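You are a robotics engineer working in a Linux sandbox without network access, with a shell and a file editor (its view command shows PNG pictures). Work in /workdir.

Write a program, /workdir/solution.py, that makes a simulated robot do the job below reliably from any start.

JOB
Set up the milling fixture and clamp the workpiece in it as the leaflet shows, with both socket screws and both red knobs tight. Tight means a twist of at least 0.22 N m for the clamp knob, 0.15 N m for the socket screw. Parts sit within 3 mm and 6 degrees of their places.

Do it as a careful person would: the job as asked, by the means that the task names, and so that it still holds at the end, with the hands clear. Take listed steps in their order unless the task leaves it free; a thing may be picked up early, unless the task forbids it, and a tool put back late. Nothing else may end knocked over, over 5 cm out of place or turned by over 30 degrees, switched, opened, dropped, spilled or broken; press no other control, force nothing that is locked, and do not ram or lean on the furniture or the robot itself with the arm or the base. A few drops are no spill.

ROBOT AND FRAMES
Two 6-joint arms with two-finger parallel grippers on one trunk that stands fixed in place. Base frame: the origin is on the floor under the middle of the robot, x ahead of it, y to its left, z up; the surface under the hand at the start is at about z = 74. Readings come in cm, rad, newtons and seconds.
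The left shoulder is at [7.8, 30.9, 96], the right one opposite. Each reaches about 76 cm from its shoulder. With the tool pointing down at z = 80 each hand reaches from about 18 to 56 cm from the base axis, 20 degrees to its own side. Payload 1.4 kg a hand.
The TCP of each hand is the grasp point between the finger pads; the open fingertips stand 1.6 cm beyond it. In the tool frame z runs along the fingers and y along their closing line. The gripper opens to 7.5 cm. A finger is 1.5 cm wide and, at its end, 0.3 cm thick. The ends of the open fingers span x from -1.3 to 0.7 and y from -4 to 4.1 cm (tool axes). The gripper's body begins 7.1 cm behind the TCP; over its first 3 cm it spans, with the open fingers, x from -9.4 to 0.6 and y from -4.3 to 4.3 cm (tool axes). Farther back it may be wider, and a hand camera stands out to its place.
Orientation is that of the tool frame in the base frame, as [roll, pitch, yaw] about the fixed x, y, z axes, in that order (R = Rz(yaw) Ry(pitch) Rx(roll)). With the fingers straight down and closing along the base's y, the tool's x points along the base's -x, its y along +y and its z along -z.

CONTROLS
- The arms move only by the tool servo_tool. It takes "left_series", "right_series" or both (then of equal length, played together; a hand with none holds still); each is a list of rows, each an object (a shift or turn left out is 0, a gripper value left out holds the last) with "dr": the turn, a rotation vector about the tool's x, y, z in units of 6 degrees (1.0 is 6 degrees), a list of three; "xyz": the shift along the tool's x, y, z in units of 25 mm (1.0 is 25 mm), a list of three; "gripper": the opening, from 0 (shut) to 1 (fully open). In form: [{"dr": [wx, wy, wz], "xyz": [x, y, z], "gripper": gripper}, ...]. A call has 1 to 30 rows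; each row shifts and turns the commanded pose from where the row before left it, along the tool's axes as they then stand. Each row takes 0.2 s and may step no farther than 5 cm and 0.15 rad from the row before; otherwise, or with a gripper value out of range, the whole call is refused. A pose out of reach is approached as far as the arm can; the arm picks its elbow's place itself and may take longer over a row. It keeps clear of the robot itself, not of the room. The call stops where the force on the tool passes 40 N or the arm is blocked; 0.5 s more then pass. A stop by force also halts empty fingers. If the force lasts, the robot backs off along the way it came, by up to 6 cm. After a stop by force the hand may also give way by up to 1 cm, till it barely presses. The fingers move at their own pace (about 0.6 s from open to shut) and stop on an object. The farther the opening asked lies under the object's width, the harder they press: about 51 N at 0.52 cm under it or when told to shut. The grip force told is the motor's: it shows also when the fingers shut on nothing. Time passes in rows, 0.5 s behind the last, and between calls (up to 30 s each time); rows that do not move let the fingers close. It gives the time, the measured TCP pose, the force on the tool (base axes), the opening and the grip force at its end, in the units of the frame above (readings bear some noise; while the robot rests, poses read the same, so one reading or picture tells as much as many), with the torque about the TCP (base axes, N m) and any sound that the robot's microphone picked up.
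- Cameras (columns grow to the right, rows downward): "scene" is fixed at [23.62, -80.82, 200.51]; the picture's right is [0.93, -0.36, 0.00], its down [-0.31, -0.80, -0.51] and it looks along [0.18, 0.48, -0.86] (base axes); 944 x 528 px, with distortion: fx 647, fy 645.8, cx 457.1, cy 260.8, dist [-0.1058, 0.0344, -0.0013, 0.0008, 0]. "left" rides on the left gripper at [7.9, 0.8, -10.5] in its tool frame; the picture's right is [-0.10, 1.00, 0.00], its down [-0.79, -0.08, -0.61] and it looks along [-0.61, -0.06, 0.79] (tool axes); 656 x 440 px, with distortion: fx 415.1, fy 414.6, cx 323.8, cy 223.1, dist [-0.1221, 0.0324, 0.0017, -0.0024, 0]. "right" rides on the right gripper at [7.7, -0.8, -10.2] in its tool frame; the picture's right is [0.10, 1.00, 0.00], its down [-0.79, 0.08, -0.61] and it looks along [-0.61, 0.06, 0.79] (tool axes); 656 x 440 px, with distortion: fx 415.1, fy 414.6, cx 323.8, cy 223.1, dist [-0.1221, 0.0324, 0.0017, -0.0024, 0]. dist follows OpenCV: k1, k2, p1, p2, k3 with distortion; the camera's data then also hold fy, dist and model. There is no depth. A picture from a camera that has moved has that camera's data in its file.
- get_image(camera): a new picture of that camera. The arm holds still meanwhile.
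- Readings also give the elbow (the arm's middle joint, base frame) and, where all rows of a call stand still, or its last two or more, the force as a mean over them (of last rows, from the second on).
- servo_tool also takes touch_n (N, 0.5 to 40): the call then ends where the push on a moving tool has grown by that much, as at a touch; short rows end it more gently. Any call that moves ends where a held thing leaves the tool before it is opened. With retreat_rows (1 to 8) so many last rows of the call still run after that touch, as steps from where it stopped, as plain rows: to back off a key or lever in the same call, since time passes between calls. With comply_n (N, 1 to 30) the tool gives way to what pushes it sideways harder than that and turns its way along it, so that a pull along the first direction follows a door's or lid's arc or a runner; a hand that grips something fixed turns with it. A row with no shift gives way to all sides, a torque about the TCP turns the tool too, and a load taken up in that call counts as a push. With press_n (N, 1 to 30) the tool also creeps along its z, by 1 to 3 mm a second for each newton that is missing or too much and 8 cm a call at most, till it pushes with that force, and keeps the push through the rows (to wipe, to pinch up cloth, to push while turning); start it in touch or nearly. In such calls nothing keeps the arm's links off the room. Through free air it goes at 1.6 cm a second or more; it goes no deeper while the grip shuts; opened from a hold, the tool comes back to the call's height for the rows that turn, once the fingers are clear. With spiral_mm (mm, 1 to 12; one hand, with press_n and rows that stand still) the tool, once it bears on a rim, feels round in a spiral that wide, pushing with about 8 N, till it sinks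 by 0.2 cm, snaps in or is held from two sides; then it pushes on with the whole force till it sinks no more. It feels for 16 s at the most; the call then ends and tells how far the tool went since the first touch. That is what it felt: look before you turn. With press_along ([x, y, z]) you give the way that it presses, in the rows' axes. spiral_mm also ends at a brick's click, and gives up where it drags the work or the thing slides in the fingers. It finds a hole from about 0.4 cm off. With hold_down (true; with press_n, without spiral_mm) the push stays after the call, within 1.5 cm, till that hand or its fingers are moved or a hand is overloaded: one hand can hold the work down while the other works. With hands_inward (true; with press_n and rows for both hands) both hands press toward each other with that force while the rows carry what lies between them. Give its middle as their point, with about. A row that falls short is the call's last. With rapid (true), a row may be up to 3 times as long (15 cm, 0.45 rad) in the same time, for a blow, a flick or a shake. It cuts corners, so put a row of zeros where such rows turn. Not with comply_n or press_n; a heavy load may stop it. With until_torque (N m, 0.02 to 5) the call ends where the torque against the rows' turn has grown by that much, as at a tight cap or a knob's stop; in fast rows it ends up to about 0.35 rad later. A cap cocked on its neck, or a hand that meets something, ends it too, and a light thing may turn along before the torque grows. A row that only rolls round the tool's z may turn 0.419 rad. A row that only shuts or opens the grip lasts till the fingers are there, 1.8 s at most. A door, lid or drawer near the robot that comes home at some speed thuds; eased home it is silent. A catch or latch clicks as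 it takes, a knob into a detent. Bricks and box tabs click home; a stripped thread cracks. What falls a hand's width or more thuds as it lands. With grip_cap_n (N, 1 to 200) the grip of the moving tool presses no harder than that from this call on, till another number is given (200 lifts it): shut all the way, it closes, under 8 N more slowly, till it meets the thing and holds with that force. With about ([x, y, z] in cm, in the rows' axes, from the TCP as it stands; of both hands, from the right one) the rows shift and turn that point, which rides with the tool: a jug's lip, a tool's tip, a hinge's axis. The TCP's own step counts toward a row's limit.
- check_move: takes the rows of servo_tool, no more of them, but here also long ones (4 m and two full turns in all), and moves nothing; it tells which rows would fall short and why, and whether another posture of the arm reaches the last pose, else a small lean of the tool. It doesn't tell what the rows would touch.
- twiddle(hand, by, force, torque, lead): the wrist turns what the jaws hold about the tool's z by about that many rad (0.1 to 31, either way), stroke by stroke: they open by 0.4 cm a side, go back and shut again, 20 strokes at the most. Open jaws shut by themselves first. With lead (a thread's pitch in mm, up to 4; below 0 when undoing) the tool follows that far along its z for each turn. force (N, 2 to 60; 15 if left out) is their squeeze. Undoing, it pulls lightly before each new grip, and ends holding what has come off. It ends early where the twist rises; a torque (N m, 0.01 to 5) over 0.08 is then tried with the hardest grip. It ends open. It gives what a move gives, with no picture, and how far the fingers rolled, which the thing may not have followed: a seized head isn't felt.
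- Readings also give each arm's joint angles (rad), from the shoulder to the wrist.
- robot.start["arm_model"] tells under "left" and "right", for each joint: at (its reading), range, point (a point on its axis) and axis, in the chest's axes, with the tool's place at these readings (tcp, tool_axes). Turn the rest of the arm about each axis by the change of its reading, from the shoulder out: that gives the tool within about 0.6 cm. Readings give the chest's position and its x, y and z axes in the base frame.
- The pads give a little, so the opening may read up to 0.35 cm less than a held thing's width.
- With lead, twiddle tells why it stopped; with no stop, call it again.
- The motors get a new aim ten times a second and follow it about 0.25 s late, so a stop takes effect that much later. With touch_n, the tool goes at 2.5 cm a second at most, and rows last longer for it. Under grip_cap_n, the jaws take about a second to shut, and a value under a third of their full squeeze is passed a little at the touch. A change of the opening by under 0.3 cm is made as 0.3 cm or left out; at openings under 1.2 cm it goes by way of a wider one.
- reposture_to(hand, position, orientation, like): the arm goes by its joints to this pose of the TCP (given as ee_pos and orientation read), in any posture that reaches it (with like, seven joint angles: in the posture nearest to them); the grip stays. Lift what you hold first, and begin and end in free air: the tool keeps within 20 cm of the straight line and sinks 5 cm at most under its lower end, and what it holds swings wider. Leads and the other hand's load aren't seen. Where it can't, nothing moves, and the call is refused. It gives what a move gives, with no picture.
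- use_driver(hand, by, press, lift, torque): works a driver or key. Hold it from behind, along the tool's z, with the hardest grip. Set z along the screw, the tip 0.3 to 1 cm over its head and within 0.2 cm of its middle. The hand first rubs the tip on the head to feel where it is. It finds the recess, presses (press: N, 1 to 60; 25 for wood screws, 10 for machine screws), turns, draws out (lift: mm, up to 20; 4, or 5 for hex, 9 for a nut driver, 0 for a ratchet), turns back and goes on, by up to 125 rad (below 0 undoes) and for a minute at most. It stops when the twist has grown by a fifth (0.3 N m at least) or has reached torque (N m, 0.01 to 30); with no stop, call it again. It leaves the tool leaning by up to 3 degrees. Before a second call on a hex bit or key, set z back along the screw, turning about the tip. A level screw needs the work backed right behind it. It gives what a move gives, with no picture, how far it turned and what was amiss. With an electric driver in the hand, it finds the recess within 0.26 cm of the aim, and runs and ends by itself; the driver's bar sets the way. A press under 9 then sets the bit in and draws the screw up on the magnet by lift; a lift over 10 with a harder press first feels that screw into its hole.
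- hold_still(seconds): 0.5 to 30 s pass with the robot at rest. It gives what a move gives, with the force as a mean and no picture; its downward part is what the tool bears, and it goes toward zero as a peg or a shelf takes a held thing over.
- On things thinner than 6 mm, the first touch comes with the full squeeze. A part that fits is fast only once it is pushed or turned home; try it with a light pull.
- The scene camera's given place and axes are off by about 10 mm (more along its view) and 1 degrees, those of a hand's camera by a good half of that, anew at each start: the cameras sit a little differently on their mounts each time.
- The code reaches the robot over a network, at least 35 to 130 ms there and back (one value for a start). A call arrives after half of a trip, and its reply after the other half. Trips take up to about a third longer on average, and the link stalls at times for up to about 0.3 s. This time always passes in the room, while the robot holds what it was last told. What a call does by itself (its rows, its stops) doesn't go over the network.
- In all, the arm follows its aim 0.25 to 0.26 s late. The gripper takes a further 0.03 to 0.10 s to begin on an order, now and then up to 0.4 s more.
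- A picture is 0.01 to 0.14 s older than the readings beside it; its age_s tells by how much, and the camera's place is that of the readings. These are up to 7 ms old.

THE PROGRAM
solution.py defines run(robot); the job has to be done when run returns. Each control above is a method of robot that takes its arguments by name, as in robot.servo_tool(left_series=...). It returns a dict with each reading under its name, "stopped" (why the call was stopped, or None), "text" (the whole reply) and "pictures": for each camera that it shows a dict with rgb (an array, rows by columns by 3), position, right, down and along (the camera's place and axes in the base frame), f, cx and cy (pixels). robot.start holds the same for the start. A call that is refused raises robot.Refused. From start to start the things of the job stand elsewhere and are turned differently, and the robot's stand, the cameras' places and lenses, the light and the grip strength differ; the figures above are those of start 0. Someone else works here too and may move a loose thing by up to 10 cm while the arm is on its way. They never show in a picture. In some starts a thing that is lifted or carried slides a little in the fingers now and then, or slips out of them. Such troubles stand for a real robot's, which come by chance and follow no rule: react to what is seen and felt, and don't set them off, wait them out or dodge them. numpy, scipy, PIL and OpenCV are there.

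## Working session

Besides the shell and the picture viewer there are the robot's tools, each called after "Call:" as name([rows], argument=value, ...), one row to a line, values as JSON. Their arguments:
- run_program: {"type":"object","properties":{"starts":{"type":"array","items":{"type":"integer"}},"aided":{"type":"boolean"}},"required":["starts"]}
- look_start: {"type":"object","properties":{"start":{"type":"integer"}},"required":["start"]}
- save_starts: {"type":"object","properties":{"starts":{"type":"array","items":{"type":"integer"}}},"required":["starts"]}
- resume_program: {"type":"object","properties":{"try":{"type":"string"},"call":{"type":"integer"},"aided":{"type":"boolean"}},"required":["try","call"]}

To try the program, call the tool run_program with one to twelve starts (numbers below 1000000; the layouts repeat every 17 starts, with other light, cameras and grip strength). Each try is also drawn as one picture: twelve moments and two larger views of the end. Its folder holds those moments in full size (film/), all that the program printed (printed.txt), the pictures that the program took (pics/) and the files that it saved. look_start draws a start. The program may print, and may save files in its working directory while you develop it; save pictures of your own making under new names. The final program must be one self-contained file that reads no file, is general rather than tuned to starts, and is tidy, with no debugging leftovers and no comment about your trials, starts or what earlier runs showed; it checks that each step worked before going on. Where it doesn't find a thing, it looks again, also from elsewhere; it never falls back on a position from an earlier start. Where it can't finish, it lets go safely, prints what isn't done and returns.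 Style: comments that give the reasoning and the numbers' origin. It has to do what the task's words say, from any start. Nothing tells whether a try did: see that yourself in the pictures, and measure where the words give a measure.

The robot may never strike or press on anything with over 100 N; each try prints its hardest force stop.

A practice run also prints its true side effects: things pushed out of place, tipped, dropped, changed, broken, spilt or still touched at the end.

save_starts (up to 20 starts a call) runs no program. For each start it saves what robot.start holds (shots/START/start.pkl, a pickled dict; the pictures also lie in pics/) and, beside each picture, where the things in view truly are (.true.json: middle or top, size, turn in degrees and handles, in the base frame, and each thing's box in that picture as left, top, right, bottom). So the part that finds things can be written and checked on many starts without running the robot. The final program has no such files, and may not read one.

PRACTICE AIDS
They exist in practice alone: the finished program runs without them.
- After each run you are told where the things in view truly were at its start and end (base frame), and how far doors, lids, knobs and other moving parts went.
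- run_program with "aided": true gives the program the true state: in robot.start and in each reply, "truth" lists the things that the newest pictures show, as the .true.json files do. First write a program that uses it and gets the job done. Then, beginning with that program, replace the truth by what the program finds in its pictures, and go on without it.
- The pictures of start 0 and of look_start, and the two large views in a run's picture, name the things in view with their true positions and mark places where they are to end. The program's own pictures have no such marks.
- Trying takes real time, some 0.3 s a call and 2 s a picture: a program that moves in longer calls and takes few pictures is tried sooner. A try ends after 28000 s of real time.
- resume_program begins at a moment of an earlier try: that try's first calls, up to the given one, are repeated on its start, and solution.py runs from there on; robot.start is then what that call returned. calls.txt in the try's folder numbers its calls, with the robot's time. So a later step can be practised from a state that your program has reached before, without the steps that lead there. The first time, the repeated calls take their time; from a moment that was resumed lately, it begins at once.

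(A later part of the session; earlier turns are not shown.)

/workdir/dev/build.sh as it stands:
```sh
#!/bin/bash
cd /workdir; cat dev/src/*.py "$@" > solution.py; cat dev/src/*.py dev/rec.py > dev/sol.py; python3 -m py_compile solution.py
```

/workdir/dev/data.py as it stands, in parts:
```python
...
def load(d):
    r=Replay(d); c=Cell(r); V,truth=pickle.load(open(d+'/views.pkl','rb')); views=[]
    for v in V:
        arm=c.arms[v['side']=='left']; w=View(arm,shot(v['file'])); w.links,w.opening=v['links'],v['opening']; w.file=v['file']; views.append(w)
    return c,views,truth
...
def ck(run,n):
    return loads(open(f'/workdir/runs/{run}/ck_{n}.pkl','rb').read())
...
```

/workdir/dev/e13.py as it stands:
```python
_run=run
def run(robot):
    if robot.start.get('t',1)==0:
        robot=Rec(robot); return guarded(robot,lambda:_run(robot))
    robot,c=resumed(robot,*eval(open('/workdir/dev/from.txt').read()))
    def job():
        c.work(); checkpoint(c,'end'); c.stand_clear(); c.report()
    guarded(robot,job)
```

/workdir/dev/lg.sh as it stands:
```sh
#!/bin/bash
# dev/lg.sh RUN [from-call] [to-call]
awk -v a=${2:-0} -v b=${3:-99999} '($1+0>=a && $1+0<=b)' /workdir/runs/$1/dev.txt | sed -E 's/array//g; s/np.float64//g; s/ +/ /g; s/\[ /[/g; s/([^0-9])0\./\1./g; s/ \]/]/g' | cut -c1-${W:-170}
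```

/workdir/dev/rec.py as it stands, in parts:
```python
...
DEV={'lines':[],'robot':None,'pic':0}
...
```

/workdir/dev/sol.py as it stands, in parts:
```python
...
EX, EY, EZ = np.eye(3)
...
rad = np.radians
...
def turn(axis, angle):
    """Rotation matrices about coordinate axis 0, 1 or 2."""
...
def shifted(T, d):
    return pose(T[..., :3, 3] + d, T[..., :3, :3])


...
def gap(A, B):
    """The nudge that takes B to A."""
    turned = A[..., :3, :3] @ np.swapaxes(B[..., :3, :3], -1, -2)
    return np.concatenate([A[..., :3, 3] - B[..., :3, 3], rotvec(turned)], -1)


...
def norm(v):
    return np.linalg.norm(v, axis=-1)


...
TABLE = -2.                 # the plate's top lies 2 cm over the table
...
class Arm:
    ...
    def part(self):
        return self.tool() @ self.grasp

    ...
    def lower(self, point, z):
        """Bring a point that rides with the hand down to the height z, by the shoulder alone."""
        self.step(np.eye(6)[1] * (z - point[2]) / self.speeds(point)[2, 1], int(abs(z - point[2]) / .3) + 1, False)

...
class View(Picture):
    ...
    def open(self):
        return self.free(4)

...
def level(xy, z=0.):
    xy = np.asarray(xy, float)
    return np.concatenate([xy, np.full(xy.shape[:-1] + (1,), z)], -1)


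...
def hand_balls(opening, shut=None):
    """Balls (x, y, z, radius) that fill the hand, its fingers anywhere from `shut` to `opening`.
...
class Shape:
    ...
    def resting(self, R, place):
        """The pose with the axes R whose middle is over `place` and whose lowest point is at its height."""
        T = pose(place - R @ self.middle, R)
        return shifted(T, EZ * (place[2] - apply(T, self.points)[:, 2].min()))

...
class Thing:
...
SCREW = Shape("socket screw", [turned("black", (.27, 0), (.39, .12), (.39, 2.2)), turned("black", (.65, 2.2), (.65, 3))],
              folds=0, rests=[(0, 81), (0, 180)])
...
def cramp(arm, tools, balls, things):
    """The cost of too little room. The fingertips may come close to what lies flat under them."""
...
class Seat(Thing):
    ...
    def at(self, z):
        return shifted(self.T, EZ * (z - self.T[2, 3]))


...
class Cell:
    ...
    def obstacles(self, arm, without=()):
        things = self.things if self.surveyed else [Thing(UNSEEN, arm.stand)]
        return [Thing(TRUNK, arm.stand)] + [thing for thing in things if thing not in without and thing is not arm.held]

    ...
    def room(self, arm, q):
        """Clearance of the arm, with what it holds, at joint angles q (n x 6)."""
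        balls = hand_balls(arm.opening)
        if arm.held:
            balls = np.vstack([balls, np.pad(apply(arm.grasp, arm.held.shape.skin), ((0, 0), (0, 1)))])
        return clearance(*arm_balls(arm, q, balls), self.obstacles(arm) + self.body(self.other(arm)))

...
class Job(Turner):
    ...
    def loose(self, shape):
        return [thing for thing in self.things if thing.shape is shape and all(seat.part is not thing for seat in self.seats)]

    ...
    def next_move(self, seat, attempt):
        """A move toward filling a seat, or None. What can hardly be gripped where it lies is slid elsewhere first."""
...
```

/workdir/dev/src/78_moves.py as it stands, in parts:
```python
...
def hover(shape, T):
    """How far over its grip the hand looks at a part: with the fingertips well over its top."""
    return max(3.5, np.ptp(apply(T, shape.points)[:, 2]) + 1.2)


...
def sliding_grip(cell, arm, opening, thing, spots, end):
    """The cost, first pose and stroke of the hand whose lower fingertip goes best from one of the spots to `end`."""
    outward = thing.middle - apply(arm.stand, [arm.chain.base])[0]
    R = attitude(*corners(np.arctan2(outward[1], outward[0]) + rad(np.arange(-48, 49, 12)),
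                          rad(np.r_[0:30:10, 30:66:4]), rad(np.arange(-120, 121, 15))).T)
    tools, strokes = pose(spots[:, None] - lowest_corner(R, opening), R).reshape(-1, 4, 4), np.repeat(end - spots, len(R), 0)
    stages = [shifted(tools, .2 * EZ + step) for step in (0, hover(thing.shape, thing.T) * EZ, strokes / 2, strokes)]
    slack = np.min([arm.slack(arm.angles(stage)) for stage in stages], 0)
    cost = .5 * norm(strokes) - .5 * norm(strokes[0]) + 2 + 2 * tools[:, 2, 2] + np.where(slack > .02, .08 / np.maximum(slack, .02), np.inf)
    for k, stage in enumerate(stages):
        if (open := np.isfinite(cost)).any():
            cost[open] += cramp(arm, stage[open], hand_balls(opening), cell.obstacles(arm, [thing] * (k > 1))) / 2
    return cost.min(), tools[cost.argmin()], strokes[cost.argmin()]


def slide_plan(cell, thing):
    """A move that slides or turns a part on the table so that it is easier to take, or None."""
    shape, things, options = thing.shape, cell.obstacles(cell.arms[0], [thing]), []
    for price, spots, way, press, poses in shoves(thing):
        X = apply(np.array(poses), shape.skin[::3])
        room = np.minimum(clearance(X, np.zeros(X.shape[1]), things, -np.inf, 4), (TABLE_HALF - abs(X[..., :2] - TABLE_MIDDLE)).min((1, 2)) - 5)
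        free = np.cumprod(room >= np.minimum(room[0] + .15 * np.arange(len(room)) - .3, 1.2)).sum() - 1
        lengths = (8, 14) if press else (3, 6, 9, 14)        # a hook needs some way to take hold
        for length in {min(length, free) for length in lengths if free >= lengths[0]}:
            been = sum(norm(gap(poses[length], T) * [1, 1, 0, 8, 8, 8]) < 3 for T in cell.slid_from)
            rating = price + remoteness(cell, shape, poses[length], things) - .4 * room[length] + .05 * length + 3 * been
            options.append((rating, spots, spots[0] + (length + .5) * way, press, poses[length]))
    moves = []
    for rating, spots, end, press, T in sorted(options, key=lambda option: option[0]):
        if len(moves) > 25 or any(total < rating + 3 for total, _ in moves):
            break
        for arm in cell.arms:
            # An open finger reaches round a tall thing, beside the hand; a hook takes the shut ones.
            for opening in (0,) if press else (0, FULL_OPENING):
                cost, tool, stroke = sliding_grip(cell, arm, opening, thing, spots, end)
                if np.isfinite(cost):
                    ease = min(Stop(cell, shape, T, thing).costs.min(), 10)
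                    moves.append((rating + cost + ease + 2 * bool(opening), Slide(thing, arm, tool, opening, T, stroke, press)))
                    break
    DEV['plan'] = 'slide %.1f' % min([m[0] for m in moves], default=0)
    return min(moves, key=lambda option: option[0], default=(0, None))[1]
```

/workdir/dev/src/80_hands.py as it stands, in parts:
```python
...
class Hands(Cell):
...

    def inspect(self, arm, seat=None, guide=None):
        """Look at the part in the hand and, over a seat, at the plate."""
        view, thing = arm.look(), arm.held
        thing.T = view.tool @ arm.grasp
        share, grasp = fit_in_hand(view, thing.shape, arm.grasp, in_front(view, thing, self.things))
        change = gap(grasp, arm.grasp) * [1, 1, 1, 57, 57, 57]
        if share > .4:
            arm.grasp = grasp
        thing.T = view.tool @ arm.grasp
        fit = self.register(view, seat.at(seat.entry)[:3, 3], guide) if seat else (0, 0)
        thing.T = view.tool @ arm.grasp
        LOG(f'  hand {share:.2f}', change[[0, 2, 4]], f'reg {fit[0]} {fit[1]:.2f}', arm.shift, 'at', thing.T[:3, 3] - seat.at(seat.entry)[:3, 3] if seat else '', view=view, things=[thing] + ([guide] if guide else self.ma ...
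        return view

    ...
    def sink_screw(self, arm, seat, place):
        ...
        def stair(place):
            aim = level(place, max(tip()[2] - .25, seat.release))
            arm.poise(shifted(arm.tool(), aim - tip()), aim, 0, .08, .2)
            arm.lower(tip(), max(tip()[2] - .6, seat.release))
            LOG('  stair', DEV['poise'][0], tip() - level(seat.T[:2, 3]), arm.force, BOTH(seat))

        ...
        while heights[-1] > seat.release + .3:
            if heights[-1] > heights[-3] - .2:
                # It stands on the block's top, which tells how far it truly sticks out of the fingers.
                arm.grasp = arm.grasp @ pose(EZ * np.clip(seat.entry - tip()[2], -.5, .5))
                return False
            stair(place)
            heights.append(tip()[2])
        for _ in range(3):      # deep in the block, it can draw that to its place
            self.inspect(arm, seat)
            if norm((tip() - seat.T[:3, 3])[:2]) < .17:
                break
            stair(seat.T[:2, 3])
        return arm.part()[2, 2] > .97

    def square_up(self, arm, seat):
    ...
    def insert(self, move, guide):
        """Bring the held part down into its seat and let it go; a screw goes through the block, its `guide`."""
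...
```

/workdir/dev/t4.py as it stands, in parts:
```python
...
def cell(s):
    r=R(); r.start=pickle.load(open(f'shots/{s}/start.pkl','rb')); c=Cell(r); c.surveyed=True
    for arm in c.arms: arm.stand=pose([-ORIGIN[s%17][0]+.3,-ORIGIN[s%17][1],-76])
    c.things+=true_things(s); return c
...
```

```bash
cd /workdir; W=150 dev/lg.sh 038_start43 900 1200 | head -90
```

```text
 903 1579 stair 6 [.12 -.1 1.68] [-2.7 .6 3.3] S[.3 -.1 1.6]t1 B[-. . -.]y0t0
 911 1590 stair 7 [.07 -.05 1.69] [-.7 -.2 2.9] S[.2 -.1 1.6]t1 B[-. .1 -.]y0t0
 914 1593 hand .82 [-.06 -.07 .23] reg 155 .89 [-.17 -.09 -.1] at [.09 .08 1.79] ERR[-.1 -.01 .09] y167 t1 #87
 924 1606 poise 10 [-.08 .03] [.3 -.4 .1] 1.11
 925 1608 probe [-.46 .1 .47] [-2. 1.1 1.1] S[-.2 .3 .5]t1 B[-.1 .2 -.]y-1t0
 927 1610 hand .64 [-.09 .08 -1.41] reg 208 .80 [-.01 .09 -.01] at [-.16 .22 -1.06] ERR[.01 .03 .04] y167 t1 #88
 929 1613 stair 1 [-.2 . .27] [1.7 -.9 -.2] S[-.2 .1 .2]t1 B[-.1 .1 -.]y-1t0
 931 1615 hand .63 [.05 -.04 1.19] reg 219 .81 [-.06 .12 -.07] at [-.25 .07 -1.37] ERR[-.05 -.02 .03] y167 t1 #89
 948 1637 stair 15 [-.48 .03 .11] [.7 -.8 -1.5] S[-.4 . .]t1 B[-.2 .1 -.]y-4t0
 950 1639 hand .54 [.02 -.02 -.06] reg 219 .77 [-.04 .04 -.11] at [-.38 -.01 -1.48] ERR[-.08 . .02] y167 t1 #90
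 966 1660 TROUBLE the hand doesn't settle over its aim
 972 1672 hand .77 [.03 -.04 -.12] reg 0 .00 [-.01 .01 -.03] at ERR[-.33 -.21 .01] y-102 t2 #91
 974 1676 laid [.1 -.07 -.01 . . .]
 981 1688 block .84 [-.29 -.] 1.00 ERR[.03 .09 -.2] y84 t0 #92
 986 1699 sight socket screw left cost 3.2 r0 lean 29 q [.8 .8 .54] off [-.07 -.03 .02] ERR[-.36 -.21 .02] y-102 t0 #93
 995 1713 grip miss [-.13 -.02 -.13] opening 1.16
1001 1724 hand .69 [-.12 .06 -2.67] reg 143 .92 [-.09 .07 .05] at [-.75 .21 1.72] ERR[-.2 -. .12] y-162 t2 #94
1011 1738 poise 10 [-.04 .04] [-. .1 -.2] 2.04
1013 1739 hand .74 [. -.02 -1.52] reg 135 .87 [-.13 .06 -.05] at [.01 -.4 1.77] ERR[-.17 .03 .06] y-162 t1 #95
1023 1752 poise 10 [-. -.02] [-.1 .1 -.1] 1.67
1024 1755 probe [-.74 -.02 .53] [-3.3 1.6 .1] S[-.6 .1 .4]t5 B[-.4 . -.]y-8t0
1026 1757 hand .49 [.03 -.03 1.15] reg 142 .77 [-.15 .16 -.03] at [-.82 .06 -1.05] ERR[-.17 -.03 .15] y-162 t5 #96
1031 1764 stair 4 [.21 -.22 .32] [-3.8 1.4 .2] S[-. . .2]t1 B[-. -.1 -.]y-1t0
1033 1766 hand .58 [-.01 -. -1.84] reg 40 .26 [-.15 .16 -.03] at [.23 -.2 -1.29] ERR[.23 -.3 .11] y-162 t1 #97
1050 1789 stair 15 [.78 -.46 1.68] [-3.4 1.2 5.2] S[.7 -.2 1.6]t4 B[.2 -.1 -.]y4t0
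1052 1791 hand .60 [. -.07 -.49] reg 44 .40 [-.19 .17 -.24] at [.69 -.43 -.04] ERR[-.08 -.19 -.04] y-162 t4 #98
1066 1810 stair 13 [.16 -.06 1.43] [-2.3 .5 5.6] S[.4 -.1 1.6]t6 B[-.3 .2 -.]y-13t0
1071 1816 let go S[-. 3.7 -.1]t5 B[-.3 .2 -.]y-13t0
1073 1818 check .09 [.78 .46] .00 ERR[.78 -3.24 -.] y29 t5 #99
1076 1823 check .08 [.21 -.25] .00 ERR[.21 -3.95 -.] y29 t5 #100
1079 1828 check .07 [.59 -.13] .00 ERR[.59 -3.83 -.] y29 t5 #101
1095 1854 survey 
1098 1861 block .88 [-.27 .04] 1.00 ERR[.06 -.15 -.25] y77 t0 #102
1098 1861 TROUBLE the setting block doesn't stay in its place
1106 1888 sight socket screw right fetch lean 42 q [.38 .16 .08] off [1.3 4.23 .83] ERR[1.3 .53 .83] y29 t5 #103
1109 1894 sight socket screw right fetch lean 25 q [.22 .21 .17] off [.62 -.66 -.76] ERR[.62 -4.36 -.76] y29 t5 #104
1136 1947 survey 
1141 1967 sight socket screw left fetch lean 30 q [.63 .57 .49] off [-.04 .04 .08] ERR[-.04 -.06 .08] y29 t5 #105
1147 1978 grip miss [-.09 -.06 -.18] opening 1.16
1152 1988 hand .79 [-.03 -.1 -1.3] reg 0 .00 [.01 .02 .01] at ERR[-.32 -.26 .03] y103 t1 #106
1154 1992 laid [.14 -.12 -. .02 -.01 -.]
1158 1998 == ck 1158 setting block
1163 2008 sight setting block left cost 2.1 r0 lean 30 q [.82 .76 .63] off [-.11 -.3 -.02] ERR[.03 -. -.02] y80 t0 #107
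1169 2020 grip miss [.32 .1 .28] opening 5.92
1175 2029 hand .93 [-. .05 -.08] reg 148 .72 [.05 .1 -.] at [-.2 .09 1.08] ERR[.2 -.01 -.02] y90 t1 #108
1179 2034 poise 4 [-.03 -.02] [-.1 .1 .1] 1.01
1180 2037 probe [-.03 -.14 -.02] [-1.8 1.5 4.]
1182 2038 hand .73 [.07 -.08 .1] reg 0 .00 [.05 .1 -.] at ERR[.06 -.08 .04] y90 t1 #109
1184 2040 hand .74 [.01 -.01 .03] reg 143 .72 [.04 .15 -.] at [-.15 -.12 .04] ERR[.05 -.01 .04] y90 t1 #110
1184 2040 square [-.07 -.12 .] .10
```

```bash
cd /workdir; W=150 dev/lg.sh 038_start37 215 330 | head -50; W=150 dev/lg.sh 038_start37 660 700 | head -20
```

```text
 217 396 check .77 [-.44 .05] .00 ERR[1.06 26.45 2.9] y126 t81 #12
 220 400 block .88 [-.11 -.13] 1.00 ERR[.08 -.03 -.05] y-90 t0 #13
 220 400 == ck 220 socket screw
 225 410 sight socket screw right cost 11.7 r0 lean 27 q [.81 .81 .38] off [.21 -.15 .05] ERR[.03 -.14 .15] y126 t81 #14
 230 419 grip miss [.02 .04 -.04] opening 1.18
 236 431 hand .66 [.15 .07 .68] reg 142 .78 [-.07 -.16 -.06] at [-.62 -.41 1.46] ERR[.01 . .06] y-152 t2 #15
 243 441 poise 7 [. .] [.3 .1 .3] 1.58
 245 442 hand .68 [. -.01 .83] reg 140 .77 [-.09 -.14 .01] at [.27 .04 1.4] ERR[.05 -.08 -.] y-151 t2 #16
 254 454 poise 9 [-.01 -.01] [.2 1. .1] 1.61
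 255 456 probe [-.19 -.18 1.14] [-.4 -.2 1.6] S[-.3 -.2 1.1]t1 B[-.2 -.1 -.]y0t0
 257 460 stair 1 [-.13 -.14 .64] [. -.9 .5] S[-.2 -.1 .6]t1 B[-.1 -.1 -.]y1t0
 259 463 stair 1 [-.19 -.14 .24] [-1.1 . -.1] S[-.3 -.2 .2]t1 B[-.2 -.1 -.]y0t0
 261 464 hand .68 [-.15 .13 -3.96] reg 181 .76 [-.07 -.11 -.05] at [-.03 -.09 -1.33] ERR[.2 .08 .06] y-151 t1 #17
 265 470 let go S[-1.4 -1.4 -1.]t82 B[9.7 15.2 -2.]y53t0
 267 472 check .15 [-1.18 -.07] .00 ERR[.22 1.33 .9] y-53 t82 #18
 270 478 check .14 [-.41 .17] .00 ERR[.99 1.57 .9] y-53 t82 #19
 273 482 check .10 [-.78 .66] .00 ERR[.62 2.06 .9] y-53 t82 #20
 290 507 survey screw:.67[15.6 7.1] screw:.60[5.2 1.3]
 293 516 block .09 [-.39 -.08] 1.00 ERR[-10.09 -15.28 2.] y143 t0 #21
 296 521 block .08 [-.9 .02] 1.00 ERR[-10.6 -15.18 2.] y143 t0 #22
 296 521 TROUBLE the setting block doesn't stay in its place
 303 544 sight socket screw left fetch lean 42 q [.26 .22 .18] off [5.08 .23 -.87] ERR[-3.92 -.57 2.03] y-64 t82 #23
 307 551 sight socket screw left fetch lean 34 q [.17 .17 .14] off [-.58 1.02 -1.23] ERR[.82 6.02 -.33] y-53 t82 #24
 661 1171 hand .83 [.01 -.02 -.07] reg 140 .63 [.09 .04 .02] at [.09 -.15 -1.13] ERR[.02 -.04 .07] y104 t2 #44
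 663 1174 stair 1 [.01 -.02 .42] [. -1.2 -.6] S[.1 . .4]t2 B[-. -.1 -.]y-3t0
 665 1175 hand .81 [.02 -.03 .15] reg 148 .67 [.08 .01 -.02] at [.01 -.03 -1.23] ERR[-.05 -.03 -.03] y104 t2 #45
 670 1182 let go S[-. . -.1]t0 B[-. -.1 -.]y-2t0
 672 1184 check .64 [.01 -.02] .00 ERR[.01 -.02 -.] y94 t0 #46
 675 1188 block .81 [.06 -.13] 1.00 ERR[.05 -.03 -.02] y88 t0 #47
 675 1188 == ck 675 socket screw
 680 1203 sight socket screw left slide 24.5 lean 50 q [.72 .72 .22] off [.12 -.07 -.12] ERR[.13 -.14 -.02] y-64 t82 #48
 683 1208 pressed [-.1 -.01 .05] [2.1 -.4 .5]
 684 1214 STOPPED stopped in row 24 (left hand): the force on the tool passed its limit at 40 N (the readings are from after the stop); the commanded 
 684 1214 slid [-3.93 14.68 .] [-.42 3.42 3.86] [-1.7 -.4 .5] want [13.27 21.39] -.00
```

```bash
cd /workdir; cat dev/sheet.py dev/tips.py; cat dev/e16.py; python3 - <<'E'
import pickle
st,log=pickle.load(open('runs/038_start37/log.pkl','rb'))
rs=[x for x in log if not isinstance(x[2],str)]
for i in list(range(258,267))+list(range(680,686)):
    n,k,y=rs[i]
    side='right' if i<600 else 'left'
    ser=k.get(side+'_series')
    print(i+1,n,len(ser) if ser else '',ser[0].get('gripper') if ser else '',y.get('t'),y.get(side+'_ee_pos'),y.get(side+'_opening'),y.get(side+'_ft_force'),y.get('stopped'), [l for l in y['text'].split('\n') if 'sound' in l.lower() or 'hear' in l.lower()])
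    t=y.get('truth')
    if t:
        t=t['things'] if isinstance(t,dict) else t
        print('    ',[(x['name'],x['centre'],x['yaw'],x['tilt']) for x in t if x['name'] in('setting block',) or 'screw' in x['name']])
E
```

```text
import sys,cv2,numpy as np,glob
ims=[]
for a in sys.argv[1:]:
    d,ks=a.split(':'); d=glob.glob(f'/workdir/runs/{d}')[0] if '_' in d else a
    for k in ks.split(','):
        im=cv2.imread(f'{d}/o_{k}.jpg'); cv2.putText(im,d.split('/')[-1],(60,20),0,.6,(0,255,255),1); ims.append(im)
n=3 if len(ims)<10 else 4
while len(ims)%n: ims.append(ims[0]*0)
im=np.vstack([np.hstack(ims[i:i+n]) for i in range(0,len(ims),n)])
if n==4: im=cv2.resize(im,None,fx=.77,fy=.77,interpolation=cv2.INTER_AREA)
cv2.imwrite('/workdir/v/a.png',im)
"""python3 dev/tips.py RUN a b [thing]: calibrated tip point, lowest corner, lead per call (whole runs only)"""
from data import *
import glob,re
run,a,b=sys.argv[1],int(sys.argv[2]),int(sys.argv[3]); key=sys.argv[4] if len(sys.argv)>4 else None
st,log=pickle.load(open(f'/workdir/runs/{run}/log.pkl','rb'))
cks=sorted(int(re.findall(r'ck_(\d+)',f)[0]) for f in glob.glob(f'/workdir/runs/{run}/ck_*.pkl'))
c=ck(run,cks[0]); arms={x.side:x for x in c.arms}
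total=len(open(f'/workdir/runs/{run}/calls.txt').read().strip().split('\n')); n=total-sum(not isinstance(x[2],str) for x in log)
if n<=0:
    n=0
    for x in c.arms: x.note(st); x.aim=x.reading
for x in c.arms: x.shift=x.shift*0
o=-c.arms[0].stand[:3,:3].T@c.arms[0].stand[:3,3]; o=min((np.r_[x-.3,y,76] for x,y in ORIGIN.values()),key=lambda p:norm(p-o))
cmd={s:arms[s].chain.tool(arms[s].aim) for s in arms}
for name,k,y in log:
    if isinstance(y,str): continue
    n+=1
    if name=='reposture_to': s=k['hand']; cmd[s]=pose(k['position'],Rotation.from_euler('xyz',k['orientation']).as_matrix())
    elif name=='servo_tool':
        s='left' if 'left_series' in k else 'right'
        for r in k[s+'_series']: cmd[s]=cmd[s]@pose(np.array(r.get('xyz',[0,0,0]))*2.5,rot(np.array(r.get('dr',[0,0,0]))*rad(6)))
    else: continue
    A=arms[s]; A.note(y)
    if y['stopped'] or 'out of reach' in y['text']: cmd[s]=A.chain.tool(A.reading)
    A.aim=A.chain.angles(cmd[s])
    if a<=n<=b:
        T=A.tool(); extra=[l for l in y['text'].split('\n') if not l.startswith(('t:','left_','right_','chest','right joints','left joints','stops so'))]
        print(n,s[0],len(k.get(s+'_series',[])),apply(T,[[0,0,1.3]])[0],'low %.2f'%apply(T,corners((-.7,.7),(-A.opening/2,A.opening/2),[1.6]))[:,2].min(),((A.aim-A.reading)*1e3).round().astype(int),'F',A.force[2],A.opening,
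          *[f"{(np.array(t['centre'])-o).round(1)}{t['yaw']:.0f}/{t['tilt']}" for t in y.get('truth',[]) if key and key in t['name']],' '.join(extra)[-110:])
def run(robot):
    robot=Rec(robot)
    def job():
        c=Job(robot); c.look_around()
        for k in range(4):
            c.mount_block()
            if k<3:
                for seat in c.seats[1:3]: seat.part=None
                c.clear_plate(SCREW); c.locate_block(c.seats[0].part)
        for seat in c.seats[1:3]: c.tighten(seat)
    guarded(robot,job)
259 servo_tool 5 None 462.6 [57.53, -8.23, 78.39] 1.15 [-1.1, 0.0, -0.1] None []
     [('setting block', [58.1, -5.5, 76.8], -90.0, 0), ('socket screw', [58.0, -7.4, 77.7], -151.0, 1)]
260 hold_still   464.1 [57.53, -8.23, 78.38] 1.15 [-0.5, -0.6, 1.2] None []
     [('setting block', [58.1, -5.5, 76.8], -90.0, 0), ('socket screw', [58.0, -7.4, 77.7], -151.0, 1)]
261 get_image   None None None None None []
     [('setting block', [58.1, -5.5, 76.8], -90.0, 0), ('socket screw', [58.0, -7.4, 77.7], -151.0, 1)]
262 servo_tool 3 None 465.9 [57.55, -8.26, 78.4] 1.15 [0.8, 0.3, -0.7] None []
     [('setting block', [58.1, -5.5, 76.8], -90.0, 0), ('socket screw', [58.0, -7.4, 77.7], -151.0, 1)]
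263 servo_tool 1 0.21333333333333335 467.1 [57.56, -8.24, 78.42] 1.55 [0.5, 1.2, 0.1] None []
     [('setting block', [68.0, 9.8, 74.8], 143.0, 0), ('socket screw', [56.9, -8.7, 76.5], -53.0, 81)]
264 servo_tool 1 0.4666666666666667 468.2 [57.56, -8.24, 78.42] 3.46 [0.3, 0.9, 0.3] None []
     [('setting block', [68.0, 9.8, 74.8], 143.0, 0), ('socket screw', [56.9, -8.6, 76.5], -53.0, 82)]
265 servo_tool 8 None 470.4 [57.69, -8.26, 81.92] 3.46 [-1.1, 0.7, -1.1] None []
     [('setting block', [68.0, 9.8, 74.8], 143.0, 0), ('socket screw', [56.9, -8.6, 76.5], -53.0, 82)]
266 hold_still   472.0 [57.6, -8.31, 81.84] 3.46 [-0.1, -0.4, -1.2] None []
     [('setting block', [68.0, 9.8, 74.8], 143.0, 0), ('socket screw', [56.9, -8.6, 76.5], -53.0, 82)]
267 get_image   None None None None None []
     [('setting block', [68.0, 9.8, 74.8], 143.0, 0), ('socket screw', [56.9, -8.6, 76.5], -53.0, 82)]
681 servo_tool 9 None 1205.9 [67.83, -5.47, 78.9] 0.0 [-1.1, 1.1, 1.8] None []
     [('setting block', [58.3, -5.5, 76.8], 88.0, 0), ('socket screw', [58.3, -3.6, 77.4], 94.0, 0), ('socket screw', [67.3, -2.8, 74.5], -64.0, 82)]
682 servo_tool 3 None 1207.1 [67.35, -5.15, 77.24] 0.0 [0.2, 0.9, 0.7] None []
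     [('setting block', [58.3, -5.5, 76.8], 88.0, 0), ('socket screw', [58.3, -3.6, 77.4], 94.0, 0), ('socket screw', [67.3, -2.8, 74.5], -64.0, 82)]
683 servo_tool 3 None 1208.4 [67.33, -5.16, 76.85] 0.0 [2.1, -0.4, 0.5] None []
     [('setting block', [58.3, -5.5, 76.8], 88.0, 0), ('socket screw', [58.3, -3.6, 77.4], 94.0, 0), ('socket screw', [67.3, -2.8, 74.5], -64.0, 82)]
684 servo_tool 30 None 1213.7 [66.89, -1.41, 80.76] 0.0 [-1.7, -0.4, 0.5] stopped in row 24 (left hand): the force on the tool passed its limit at 40 N (the readings are from after the stop); the commanded pose is now the measured one []
     [('setting block', [58.3, -5.5, 76.8], 88.0, 0), ('socket screw', [58.3, -3.6, 77.4], 94.0, 0), ('socket screw', [67.2, -2.2, 74.5], -65.0, 82)]
685 servo_tool 8 None 1216.0 [66.81, -1.45, 84.5] 0.0 [1.7, -0.8, -1.0] None []
     [('setting block', [58.3, -5.5, 76.8], 88.0, 0), ('socket screw', [58.3, -3.6, 77.4], 94.0, 0), ('socket screw', [67.2, -2.2, 74.5], -65.0, 82)]
686 reposture_to   1216.9 [66.6, -1.52, 84.59] 0.0 [2.5, -1.5, -0.6] None []
     [('setting block', [58.3, -5.5, 76.8], 88.0, 0), ('socket screw', [58.3, -3.6, 77.4], 94.0, 0), ('socket screw', [67.2, -2.2, 74.5], -65.0, 82)]
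```

```bash
cd /workdir; python3 dev/sheet.py 038_start37:16,17,18,48
```

```text
(no output)
```

View /workdir/v/a.png

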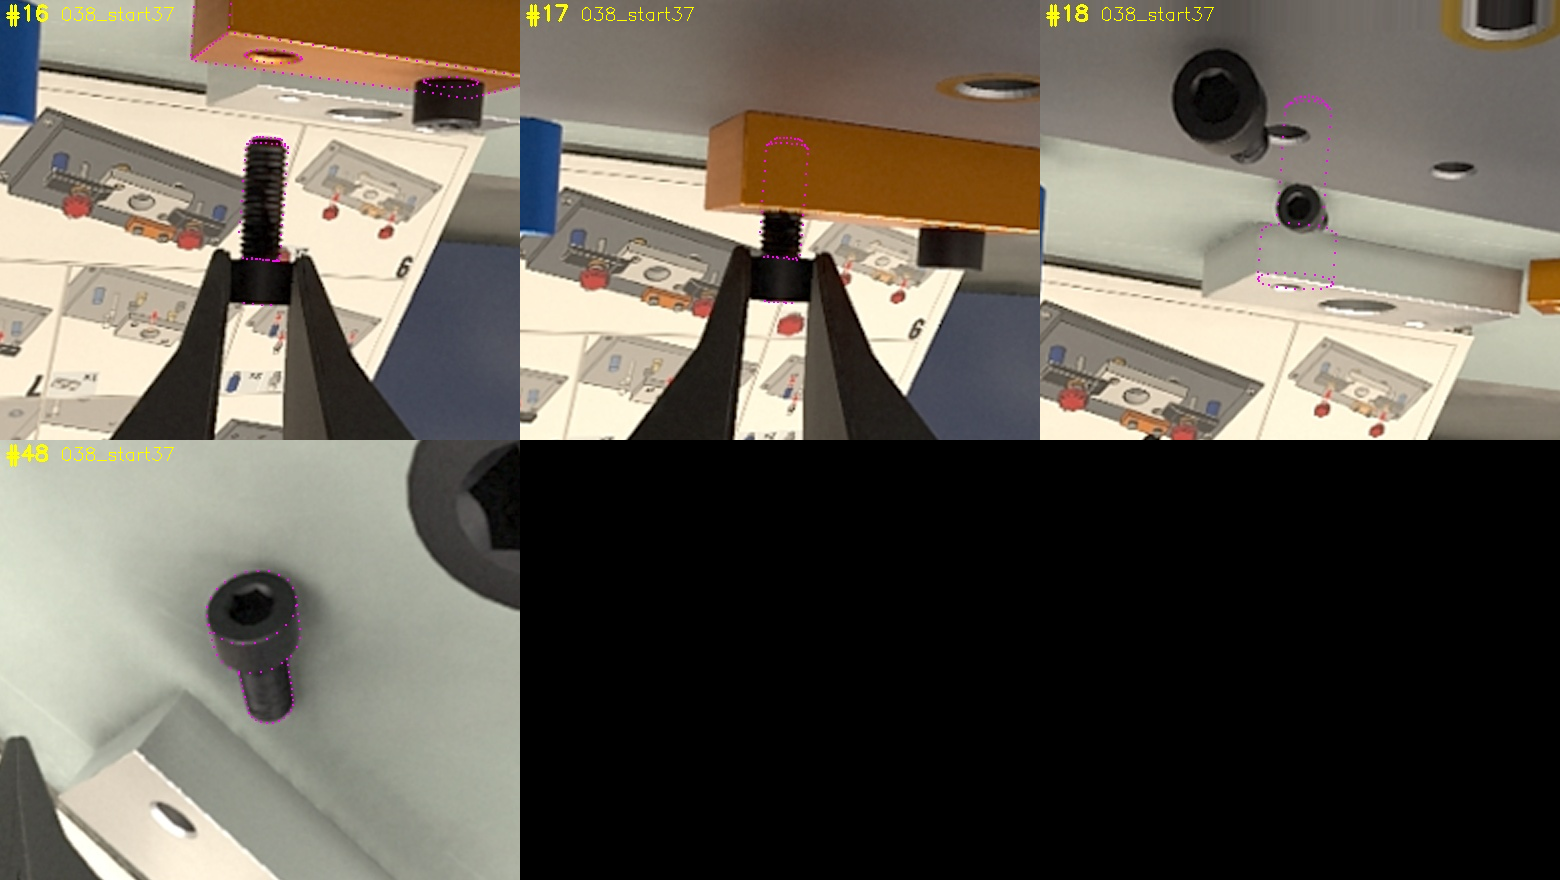

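```bash
cd /workdir; python3 - <<'E'
import re,glob,numpy as np
np.set_printoptions(precision=2,suppress=True)
vec=lambda s:np.array([float(x) for x in s.split()])
rows=[]
for f in sorted(glob.glob('runs/038_*/dev.txt')):
    L=open(f).read().split('\n')
    for i,l in enumerate(L[:-1]):
        if ('stair' in l or 'probe' in l) and 'S[' in l and ' hand ' in L[i+1] and 'at [' in L[i+1]:
            v=re.findall(r'\[([^\]]*)\]',l); est,S=vec(v[0]),vec(v[2])
            w=re.findall(r'\[([^\]]*)\]',L[i+1]); ch,sh,at=map(vec,w[:3])
            if S[2]<.9:
                nxt=L[i+2]
                rows.append((f[9:16],l.split()[0],est[:2]-S[:2],at[:2]-S[:2],ch,S,est[2]-S[2],at[2]+1.6-S[2],'let go' in nxt, nxt[nxt.find('S['):] if 'let go' in nxt else ''))
a=np.array([np.linalg.norm(r[2]) for r in rows]); b=np.array([np.linalg.norm(r[3]) for r in rows])
print(len(rows),'before rms %.3f max %.2f'%(np.sqrt((a**2).mean()),a.max()),'after rms %.3f max %.2f'%(np.sqrt((b**2).mean()),b.max()))
print('z before',np.std([r[6] for r in rows]),'after',np.std([r[7] for r in rows]))
for r in rows:
    if r[8]: print(r[0],r[1],'S',r[5],'errb',r[2],'erra',r[3],'ch',r[4],r[9].replace(' ',''))
E
```

```text
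81 before rms 7.871 max 29.52 after rms 7.841 max 29.38
z before 0.799911536794632 after 0.9929719808088966
start37 206 S [ -1.5 -26.4  -3. ] errb [ 1.25 26.28] erra [ 1.5  26.39] ch [-0.16  0.19 -3.88] S[-1.5-26.4-3.]t81B[-0.2-0.1-0.]y0t0
start37 259 S [-0.3 -0.2  0.2] errb [0.11 0.06] erra [0.27 0.11] ch [-0.15  0.13 -3.96] S[-1.4-1.4-1.]t82B[9.715.2-2.]y53t0
start37 663 S [0.1 0.  0.4] errb [-0.09 -0.02] erra [-0.09 -0.03] ch [ 0.02 -0.03  0.15] S[-0.0.-0.1]t0B[-0.-0.1-0.]y-2t0
start37 786 S [ 0.2 -0.1  0.5] errb [-0.08  0.04] erra [-0.17  0.04] ch [ 0.09 -0.12  0.32] S[-0.0.-0.1]t0B[-0.10.1-0.]y-2t0
start37 916 S [-0.1  0.1  0.2] errb [-0.14  0.04] erra [ 0.14 -0.06] ch [-0.11  0.09 -3.87] S[-0.0.-0.1]t0B[0.40.1-0.]y13t0
start37 1167 S [ 0.1 -0.1  0.5] errb [-0.04 -0.02] erra [-0.09  0.  ] ch [ 0.04 -0.04  0.65] S[-0.0.-0.1]t0B[-0.10.1-0.]y-3t0
start37 1211 S [ 0.1 -0.1  0.2] errb [-0.18  0.15] erra [-0.02  0.05] ch [-0.06  0.07 -0.87] S[-0.0.-0.1]t0B[-0.-0.1-0.]y-1t0
start37 1335 S [-0.1  0.   0.2] errb [0.05 0.05] erra [-0.02  0.04] ch [ 0.07 -0.04  1.48] S[-0.0.-0.1]t0B[-0.0.-0.]y-1t0
start37 1379 S [-0.   0.1  0.4] errb [-0.13 -0.07] erra [-0.05 -0.02] ch [ 0.   -0.03  0.21] S[-0.0.-0.1]t0B[-0.-0.1-0.]y1t0
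start38 214 S [-0.  -0.1  0.3] errb [-0.04 -0.05] erra [-0.13  0.03] ch [-0.1  -0.09 -2.66] S[-0.0.-0.1]t0B[-0.-0.1-0.]y0t0
start38 263 S [-0.   3.6 -0.1] errb [ 0.01 -3.56] erra [ 0.07 -3.65] ch [-0.04  0.03 -0.45] S[-0.3.6-0.1]t0B[-0.-0.1-0.]y-2t0
start38 353 S [ -1.5 -29.2  -2. ] errb [ 1.56 29.15] erra [ 1.55 29.17] ch [ 0.03 -0.02  1.01] S[-1.5-29.2-2.]t0B[-0.0.-0.]y0t0
start38 427 S [0.1 0.  0.3] errb [-0.29 -0.09] erra [-0.21 -0.13] ch [0.03 0.01 2.44] S[-0.0.-0.1]t0B[-0.0.-0.]y-1t0
start38 518 S [0.1 0.  0.3] errb [-0.13 -0.07] erra [-0.11 -0.04] ch [0.02 0.   1.2 ] S[-0.0.-0.1]t0B[-0.0.-0.]y0t0
start38 566 S [-0.   3.6 -0.1] errb [-0.03 -3.63] erra [-0.03 -3.65] ch [0.02 0.01 1.5 ] S[-0.3.6-0.1]t0B[0.10.-0.]y0t0
start38 692 S [ -1.6 -29.3  -2. ] errb [ 1.41 29.24] erra [ 1.56 29.15] ch [ 0.03 -0.02  0.84] S[-1.6-29.3-2.]t0B[-0.0.-0.]y0t0
start38 748 S [-0.   0.   0.3] errb [-0.11 -0.01] erra [-0.08 -0.03] ch [ 0.03 -0.01  1.27] S[-0.0.-0.1]t0B[0.10.-0.]y1t0
start40 287 S [-0.   0.   0.3] errb [ 0.09 -0.02] erra [ 0.08 -0.  ] ch [-0.03  0.01 -0.42] S[-0.0.-0.1]t0B[-0.10.-0.]y-1t0
start40 390 S [-0.   0.1  0.1] errb [-0.05 -0.09] erra [-0.06 -0.07] ch [-0.03  0.06  0.25] S[-0.0.-0.1]t0B[-0.0.-0.]y0t0
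start40 515 S [-0.   0.  -0.1] errb [-0.19 -0.06] erra [-0.08 -0.08] ch [0. 0. 0.] S[-0.0.-0.1]t0B[-0.0.1-0.]y-2t0
start40 608 S [0.1 0.1 0.5] errb [-0.11 -0.01] erra [ 0.   -0.02] ch [-0.   -0.01 -0.06] S[-0.0.-0.1]t0B[-0.1-0.1-0.]y-2t0
start42 248 S [-0.   0.  -0.1] errb [-0.12  0.05] erra [-0.06  0.16] ch [-0.01  0.03 -0.08] S[-0.0.-0.1]t0B[-0.-0.1-0.]y-1t0
start42 324 S [-0.   0.2  0.5] errb [ 0.01 -0.2 ] erra [ 0.14 -0.13] ch [-0.06  0.01 -1.08] S[-0.0.-0.1]t0B[-0.0.1-0.]y-1t0
start42 415 S [-0.1  0.   0.2] errb [-0.04 -0.06] erra [0.11 0.02] ch [-0.1   0.09 -3.04] S[-0.0.-0.1]t0B[-0.0.1-0.]y-1t0
start42 502 S [0.3 0.2 0.3] errb [-0.24 -0.1 ] erra [-0.43 -0.17] ch [ 0.16 -0.15  3.57] S[-0.0.-0.1]t0B[-0.-0.1-0.]y-1t0
start42 605 S [0.1 0.1 0.1] errb [-0.15 -0.11] erra [-0.14 -0.14] ch [ 0.01 -0.06  1.97] S[-0.0.-0.1]t0B[1.20.5-0.]y46t0
start42 815 S [-0.   0.2  0.3] errb [-0.03 -0.06] erra [-0.02 -0.17] ch [-0.07 -0.12 -2.58] S[-0.0.-0.1]t0B[-0.0.1-0.]y0t0
start42 912 S [0.1 0.1 0.3] errb [-0.18  0.01] erra [-0.11 -0.04] ch [0.   0.02 0.33] S[-0.0.-0.1]t0B[-0.0.-0.]y1t0
start42 1007 S [0.4 0.1 0.3] errb [-0.3  -0.08] erra [-0.31 -0.08] ch [ 0.01 -0.02  0.19] S[0.30.10.]t1B[0.20.1-0.]y6t0
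start43 284 S [-0.   0.  -0.1] errb [-0.05  0.08] erra [-0.03  0.14] ch [-0.17 -0.01 -1.51] S[-0.0.-0.1]t0B[0.1-0.1-0.]y2t0
start43 361 S [0.1 0.1 0.3] errb [-0.01 -0.08] erra [-0.08 -0.06] ch [ 0.01 -0.01  0.02] S[-0.0.-0.1]t0B[0.10.-0.]y1t0
start43 508 S [ 0.1 -0.1  0.4] errb [-0.26  0.13] erra [-0.17  0.14] ch [ 0.04 -0.04  0.63] S[-0.0.-0.1]t0B[0.1-0.1-0.]y1t0
start43 542 S [-0.   0.1  0.2] errb [-0.26 -0.03] erra [-0.02 -0.07] ch [-0.09  0.09 -1.31] S[-0.0.-0.1]t0B[-0.0.-0.]y1t0
start43 652 S [ 0.2 -0.1  0.3] errb [-0.25  0.09] erra [-0.26  0.21] ch [ 0.07 -0.06  2.44] S[-0.0.-0.1]t0B[-0.-0.1-0.]y1t0
start43 722 S [-0.2  0.2  0.1] errb [ 0.12 -0.18] erra [ 0.12 -0.15] ch [ 0.03 -0.03  1.36] S[-0.0.-0.1]t0B[-0.10.1-0.]y-1t0
start43 1301 S [-0.   0.   0.3] errb [-0.2  -0.04] erra [-0.08  0.11] ch [ 0.01 -0.    1.3 ] S[-0.0.-0.1]t0B[-0.0.-0.]y-1t0
start45 249 S [ 0.1 -0.1  0.4] errb [-0.11  0.06] erra [0.   0.12] ch [-0.02  0.03 -0.03] S[-0.0.-0.1]t0B[-0.10.-0.]y0t0
start45 328 S [-0.  -0.1  0.2] errb [ 0.03 -0.04] erra [ 0.04 -0.04] ch [-0.06 -0.03 -0.59] S[-0.0.-0.1]t0B[-0.0.-0.]y2t0
start45 456 S [ 0.1 -0.1  0.4] errb [-0.12  0.07] erra [-0.19  0.03] ch [ 0.05 -0.04  1.23] S[-0.0.-0.1]t0B[-0.0.1-0.]y2t0
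start45 560 S [-0.   0.1  0.1] errb [-0.05  0.08] erra [-0.11  0.  ] ch [ 0.03 -0.05  1.89] S[-0.0.-0.1]t0B[-0.0.-0.]y2t0
start45 687 S [ 0.2 -0.1  0.3] errb [-0.11  0.1 ] erra [-0.12  0.05] ch [ 0.01 -0.    0.45] S[-0.0.-0.1]t0B[-1.10.6-0.]y-40t0
start45 844 S [-0.1  0.   0.3] errb [-0.06  0.04] erra [-0.06  0.04] ch [ 0.02 -0.03  0.05] S[-0.0.-0.1]t0B[-0.10.-0.]y-1t0
start45 888 S [ 0.2 -0.1  0.5] errb [-0.06  0.02] erra [-0.22  0.14] ch [ 0.15 -0.14  3.49] S[-0.0.-0.1]t0B[-0.-0.1-0.]y2t0
start45 972 S [-0.   0.   0.5] errb [-0.17  0.08] erra [-0.15  0.04] ch [ 0.03 -0.05  0.19] S[-0.0.-0.1]t0B[-0.0.-0.]y1t0
start45 1026 S [-0.   0.  -0.1] errb [ 0.04 -0.01] erra [0.03 0.04] ch [-0.01  0.03  0.13] S[-0.0.-0.1]t0B[-0.1-0.1-0.]y0t0
```

```bash
cd /workdir; cp -r dev/src /tmp/src_038; python3 - <<'E'
import sys; sys.path.insert(0,'dev'); from ed import *
sub('80_hands.py','''    def inspect(self, arm, seat=None, guide=None):
        """Look at the part in the hand and, over a seat, at the plate."""
''','''    def inspect(self, arm, seat=None, guide=None, least=0.):
        """Look at the part in the hand and, over a seat, at the plate. Tips under `least` rad are passed over."""
''','''        if share > .4:
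            arm.grasp = grasp
''','''        if share > .4 and norm(gap(grasp, arm.grasp)[3:]) >= least:
            arm.grasp = grasp
''','''            self.inspect(arm, seat)
            if norm((tip() - seat.T[:3, 3])[:2]) < .17:
                break
            stair(seat.T[:2, 3])
        return arm.part()[2, 2] > .97
''','''            self.inspect(arm, seat, least=.12)      # with the shank hidden, its fit is 4 degrees unsure
            if norm((tip() - seat.T[:3, 3])[:2]) < .17 or tip()[2] > seat.entry - .5:
                break
            stair(seat.T[:2, 3])
        return arm.part()[2, 2] > .97 and tip()[2] < seat.entry - .7
''')
sub('78_moves.py','''hover(thing.shape, thing.T) * EZ, strokes / 2, strokes)]''','''hover(thing.shape, thing.T) * EZ, *np.multiply.outer(shares, strokes))]''',
'''    stages = [shifted(tools, .2''','''    shares = np.linspace(1, 0, int(norm(strokes).max() / 2.5) + 2, endpoint=False)
    stages = [shifted(tools, .2''',
'''            cost[open] += cramp(arm, stage[open], hand_balls(opening), cell.obstacles(arm, [thing] * (k > 1))) / 2
''','''            cost[open] += cramp(arm, stage[open], hand_balls(opening), cell.obstacles(arm, [thing] * (k > 1))) * 2 / len(stages)
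''',
'''np.minimum(room[0] + .15 * np.arange(len(room)) - .3, 1.2)''','''min(room[0] - .2, 1.2)''')
E
ls runs/038_start43 | grep ck_; W=150 dev/lg.sh 038_start43 1290 3000 | grep -v -E 'stair|poise|hand ' | tail -22; cat dev/data.py | head -40
```

```text
ck_1158.pkl
ck_1268.pkl
ck_1312.pkl
ck_139.pkl
ck_224.pkl
ck_295.pkl
ck_424.pkl
ck_519.pkl
ck_604.pkl
ck_664.pkl
ck_778.pkl
ck_870.pkl
1291 2205 probe [.03 -.15 1.63] [-1.9 . 3.7] S[.2 -.2 1.6]t1 B[-. -.1 -.]y0t0
1298 2217 probe [-.29 -.02 .72] [-2.3 .5 .3] S[-.1 . .8]t2 B[-. -.1 -.]y0t0
1307 2229 let go S[-. . -.1]t0 B[-. . -.]y-1t0
1309 2230 check .62 [-.01 .01] .00 ERR[-.01 .01 -.] y25 t0 #125
1312 2237 block .86 [.01 -.2] 1.00 ERR[.03 -.19 -.25] y89 t0 #126
1312 2237 == ck 1312 socket screw
1441 2439 survey screw:.44[9.8 -.2]
1468 2522 survey 
1594 2720 survey screw:.54[9.7 -.3]
1623 2804 survey screw:.42[9.5 -.6]
1746 3005 survey 
1775 3087 survey 
1897 3271 survey screw:.60[9.9 -.4]
1897 3271 Traceback (most recent call last):
from replay import *
import json
from sol import *
import sol
np.set_printoptions(precision=2, suppress=True, linewidth=200)
def shot(f):
    j=json.load(open(f[:-4]+'.json')); j['rgb']=cv2.imread(f)[:,:,::-1].copy(); return j
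def load(d):
    r=Replay(d); c=Cell(r); V,truth=pickle.load(open(d+'/views.pkl','rb')); views=[]
    for v in V:
        arm=c.arms[v['side']=='left']; w=View(arm,shot(v['file'])); w.links,w.opening=v['links'],v['opening']; w.file=v['file']; views.append(w)
    return c,views,truth
def grid(ims,n):
    ims=list(ims)
    while len(ims)%n: ims.append(ims[0]*0)
    return np.vstack([np.hstack(ims[i:i+n]) for i in range(0,len(ims),n)])
def save(f,im): cv2.imwrite(f,np.clip(im,0,255).astype(np.uint8)[:,:,::-1])
def calibrated(d):
    """cell with a calibration like the program's (cached), views"""
    c,views,truth=load(d); f=d+'/cal.pkl'
    if os.path.exists(f):
        c.calibration.sights,c.calibration.tips,c.calibration.values=pickle.load(open(f,'rb')); c.calibration.misses(c.calibration.values)
    else:
        for arm in c.arms:
            own=[v for v in views if v.arm is arm]
            if len(own)<8: continue
            c.calibration.tips[arm.side]=fingertip_pixels(own[:13])
            for v in own[:26]:
                if len(c.calibration.sights[arm.side])<13: c.learn_from(v)
            c.calibration.solve()
        pickle.dump((c.calibration.sights,c.calibration.tips,c.calibration.values),open(f,'wb'))
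    return c,views
def crop(v,p,half,n=240):
    """upright virtual close-up of point p, +-half cm"""
    C=v.camera; z=unit(p-C[:3,3]); x=np.cross(z,EZ); x=unit(x) if norm(x)>.05 else EY; y=np.cross(z,x)
    g=np.linspace(-half,half,n); X=p+g[None,:,None]*x+g[:,None,None]*y
    U=v.project(X.reshape(-1,3)).reshape(n,n,2).astype(np.float32)
    return cv2.remap(v.rgb,U,None,cv2.INTER_CUBIC)
SH={'rest button':BUTTON,'heel post':POST,'shoulder pin':PIN,'tooling ball':BALL,'socket screw':SCREW,'thick washer':WASHER,'clamp knob':KNOB,'setting block':BLOCK,'aluminum workpiece':WORKPIECE,'strap clamp':STRAP,'plug block':PLUG_BLOCK,'key block':KEY_BLOCK,'yellow hex key':KEY}
def true_things(s):
```

```bash
cd /workdir; dev/build.sh dev/rec.py dev/e13.py; sed -n 40,70p dev/data.py; cat > dev/t31.py <<'E'
from data import *
import time
c=ck('038_start43',1312)
for t in c.loose(SCREW): c.things.remove(t)
for p,yaw in (((9.8,-.2),90),((9.8,-.2),-90),((10.6,3),0),((11,8),160),((13,0),60)):
    t=Thing(SCREW,SCREW.resting(turn(2,rad(yaw))@SCREW.rests[1],level(p,TABLE))); c.things.append(t)
    t0=time.time(); m=c.next_move(c.seats[2],0)
    print(p,yaw,type(m).__name__,sol.DEV['plan'],m and m.arm.side,m and m.end[:2,3],getattr(m,'stroke',''),'%.0fs'%(time.time()-t0))
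    c.things.remove(t)
E
python3 dev/t31.py
```

```text
def true_things(s):
    from truth import truth
    out=[]
    for t in truth(s):
        if t['name'] not in SH: continue
        sh=SH[t['name']]; R=turn(2,rad(t['yaw']+180*(sh is STRAP)))@turn(1,rad(t['tilt']))
        out.append(Thing(sh,pose(t['c']-R@sh.middle,R)))
    return out
def overlay(v,camera,things,p,half,n=240,gamma=.7,others=()):
    z=unit(p-camera[:3,3]); x=np.cross(z,EZ); x=unit(x) if norm(x)>.05 else EY; y=np.cross(z,x)
    g=np.linspace(-half,half,n); X=p+g[None,:,None]*x+g[:,None,None]*y
    U=v.pixels(apply(inv(camera),X.reshape(-1,3))).reshape(n,n,2).astype(np.float32)
    im=(255*(cv2.remap(v.rgb,U,None,cv2.INTER_CUBIC)/255.)**gamma).astype(np.uint8)
    for t in things:
        X=shown_edges(v,t,others)[0]-camera[:3,3]; X=X/(X@z)[:,None]*norm(p-camera[:3,3])
        for a,b in np.c_[X@x,X@y]: 
            i,j=int(round((b/half+1)*(n-1)/2)),int(round((a/half+1)*(n-1)/2))
            if 0<=i<n-1 and 0<=j<n-1: im[i:i+2,j:j+2]=(255,0,255)
    return im
def ck(run,n):
    return loads(open(f'/workdir/runs/{run}/ck_{n}.pkl','rb').read())
def vw(run,k):
    return loads(open(f'/workdir/runs/{run}/v_{k}.pkl','rb').read())
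def drawn(view,things,extra=None,txt='',size=(260,220)):
    im=cv2.resize(view.rgb,None,fx=2,fy=2,interpolation=cv2.INTER_CUBIC); im=(255*(im/255.)**.7).astype(np.uint8)
    for t in things:
        for u,v in shown_edges(view,t)[1]*2+.5: im[max(int(v),0):int(v)+2,max(int(u),0):int(u)+2]=(255,0,255)
    if extra is not None:
        for u,v in view.project(extra[view.shows(extra)])*2+.5: im[max(int(v),0):int(v)+2,max(int(u),0):int(u)+2]=(0,255,0)
    u,v=(view.project([things[0].middle])[0]*2).astype(int); a,b=size
    u,v=np.clip(u,a,im.shape[1]-a),np.clip(v,b,im.shape[0]-b)
(9.8, -0.2) 90 Slide slide 41.1 left [ 9.8  -4.68] [ 0.  -4.2  0. ] 31s
(9.8, -0.2) -90 Slide slide 40.5 left [ 9.8  -1.72] [ 0.  -3.5  0. ] 26s
(10.6, 3) 0 Move cost 20.4 r1 left [-4.62 44.57]  7s
(11, 8) 160 Slide slide 34.6 left [13.17  4.6 ] [ 0.91 -3.38  0.  ] 21s
(13, 0) 60 Move cost 21.5 r1 left [-3.72 45.26]  7s
```

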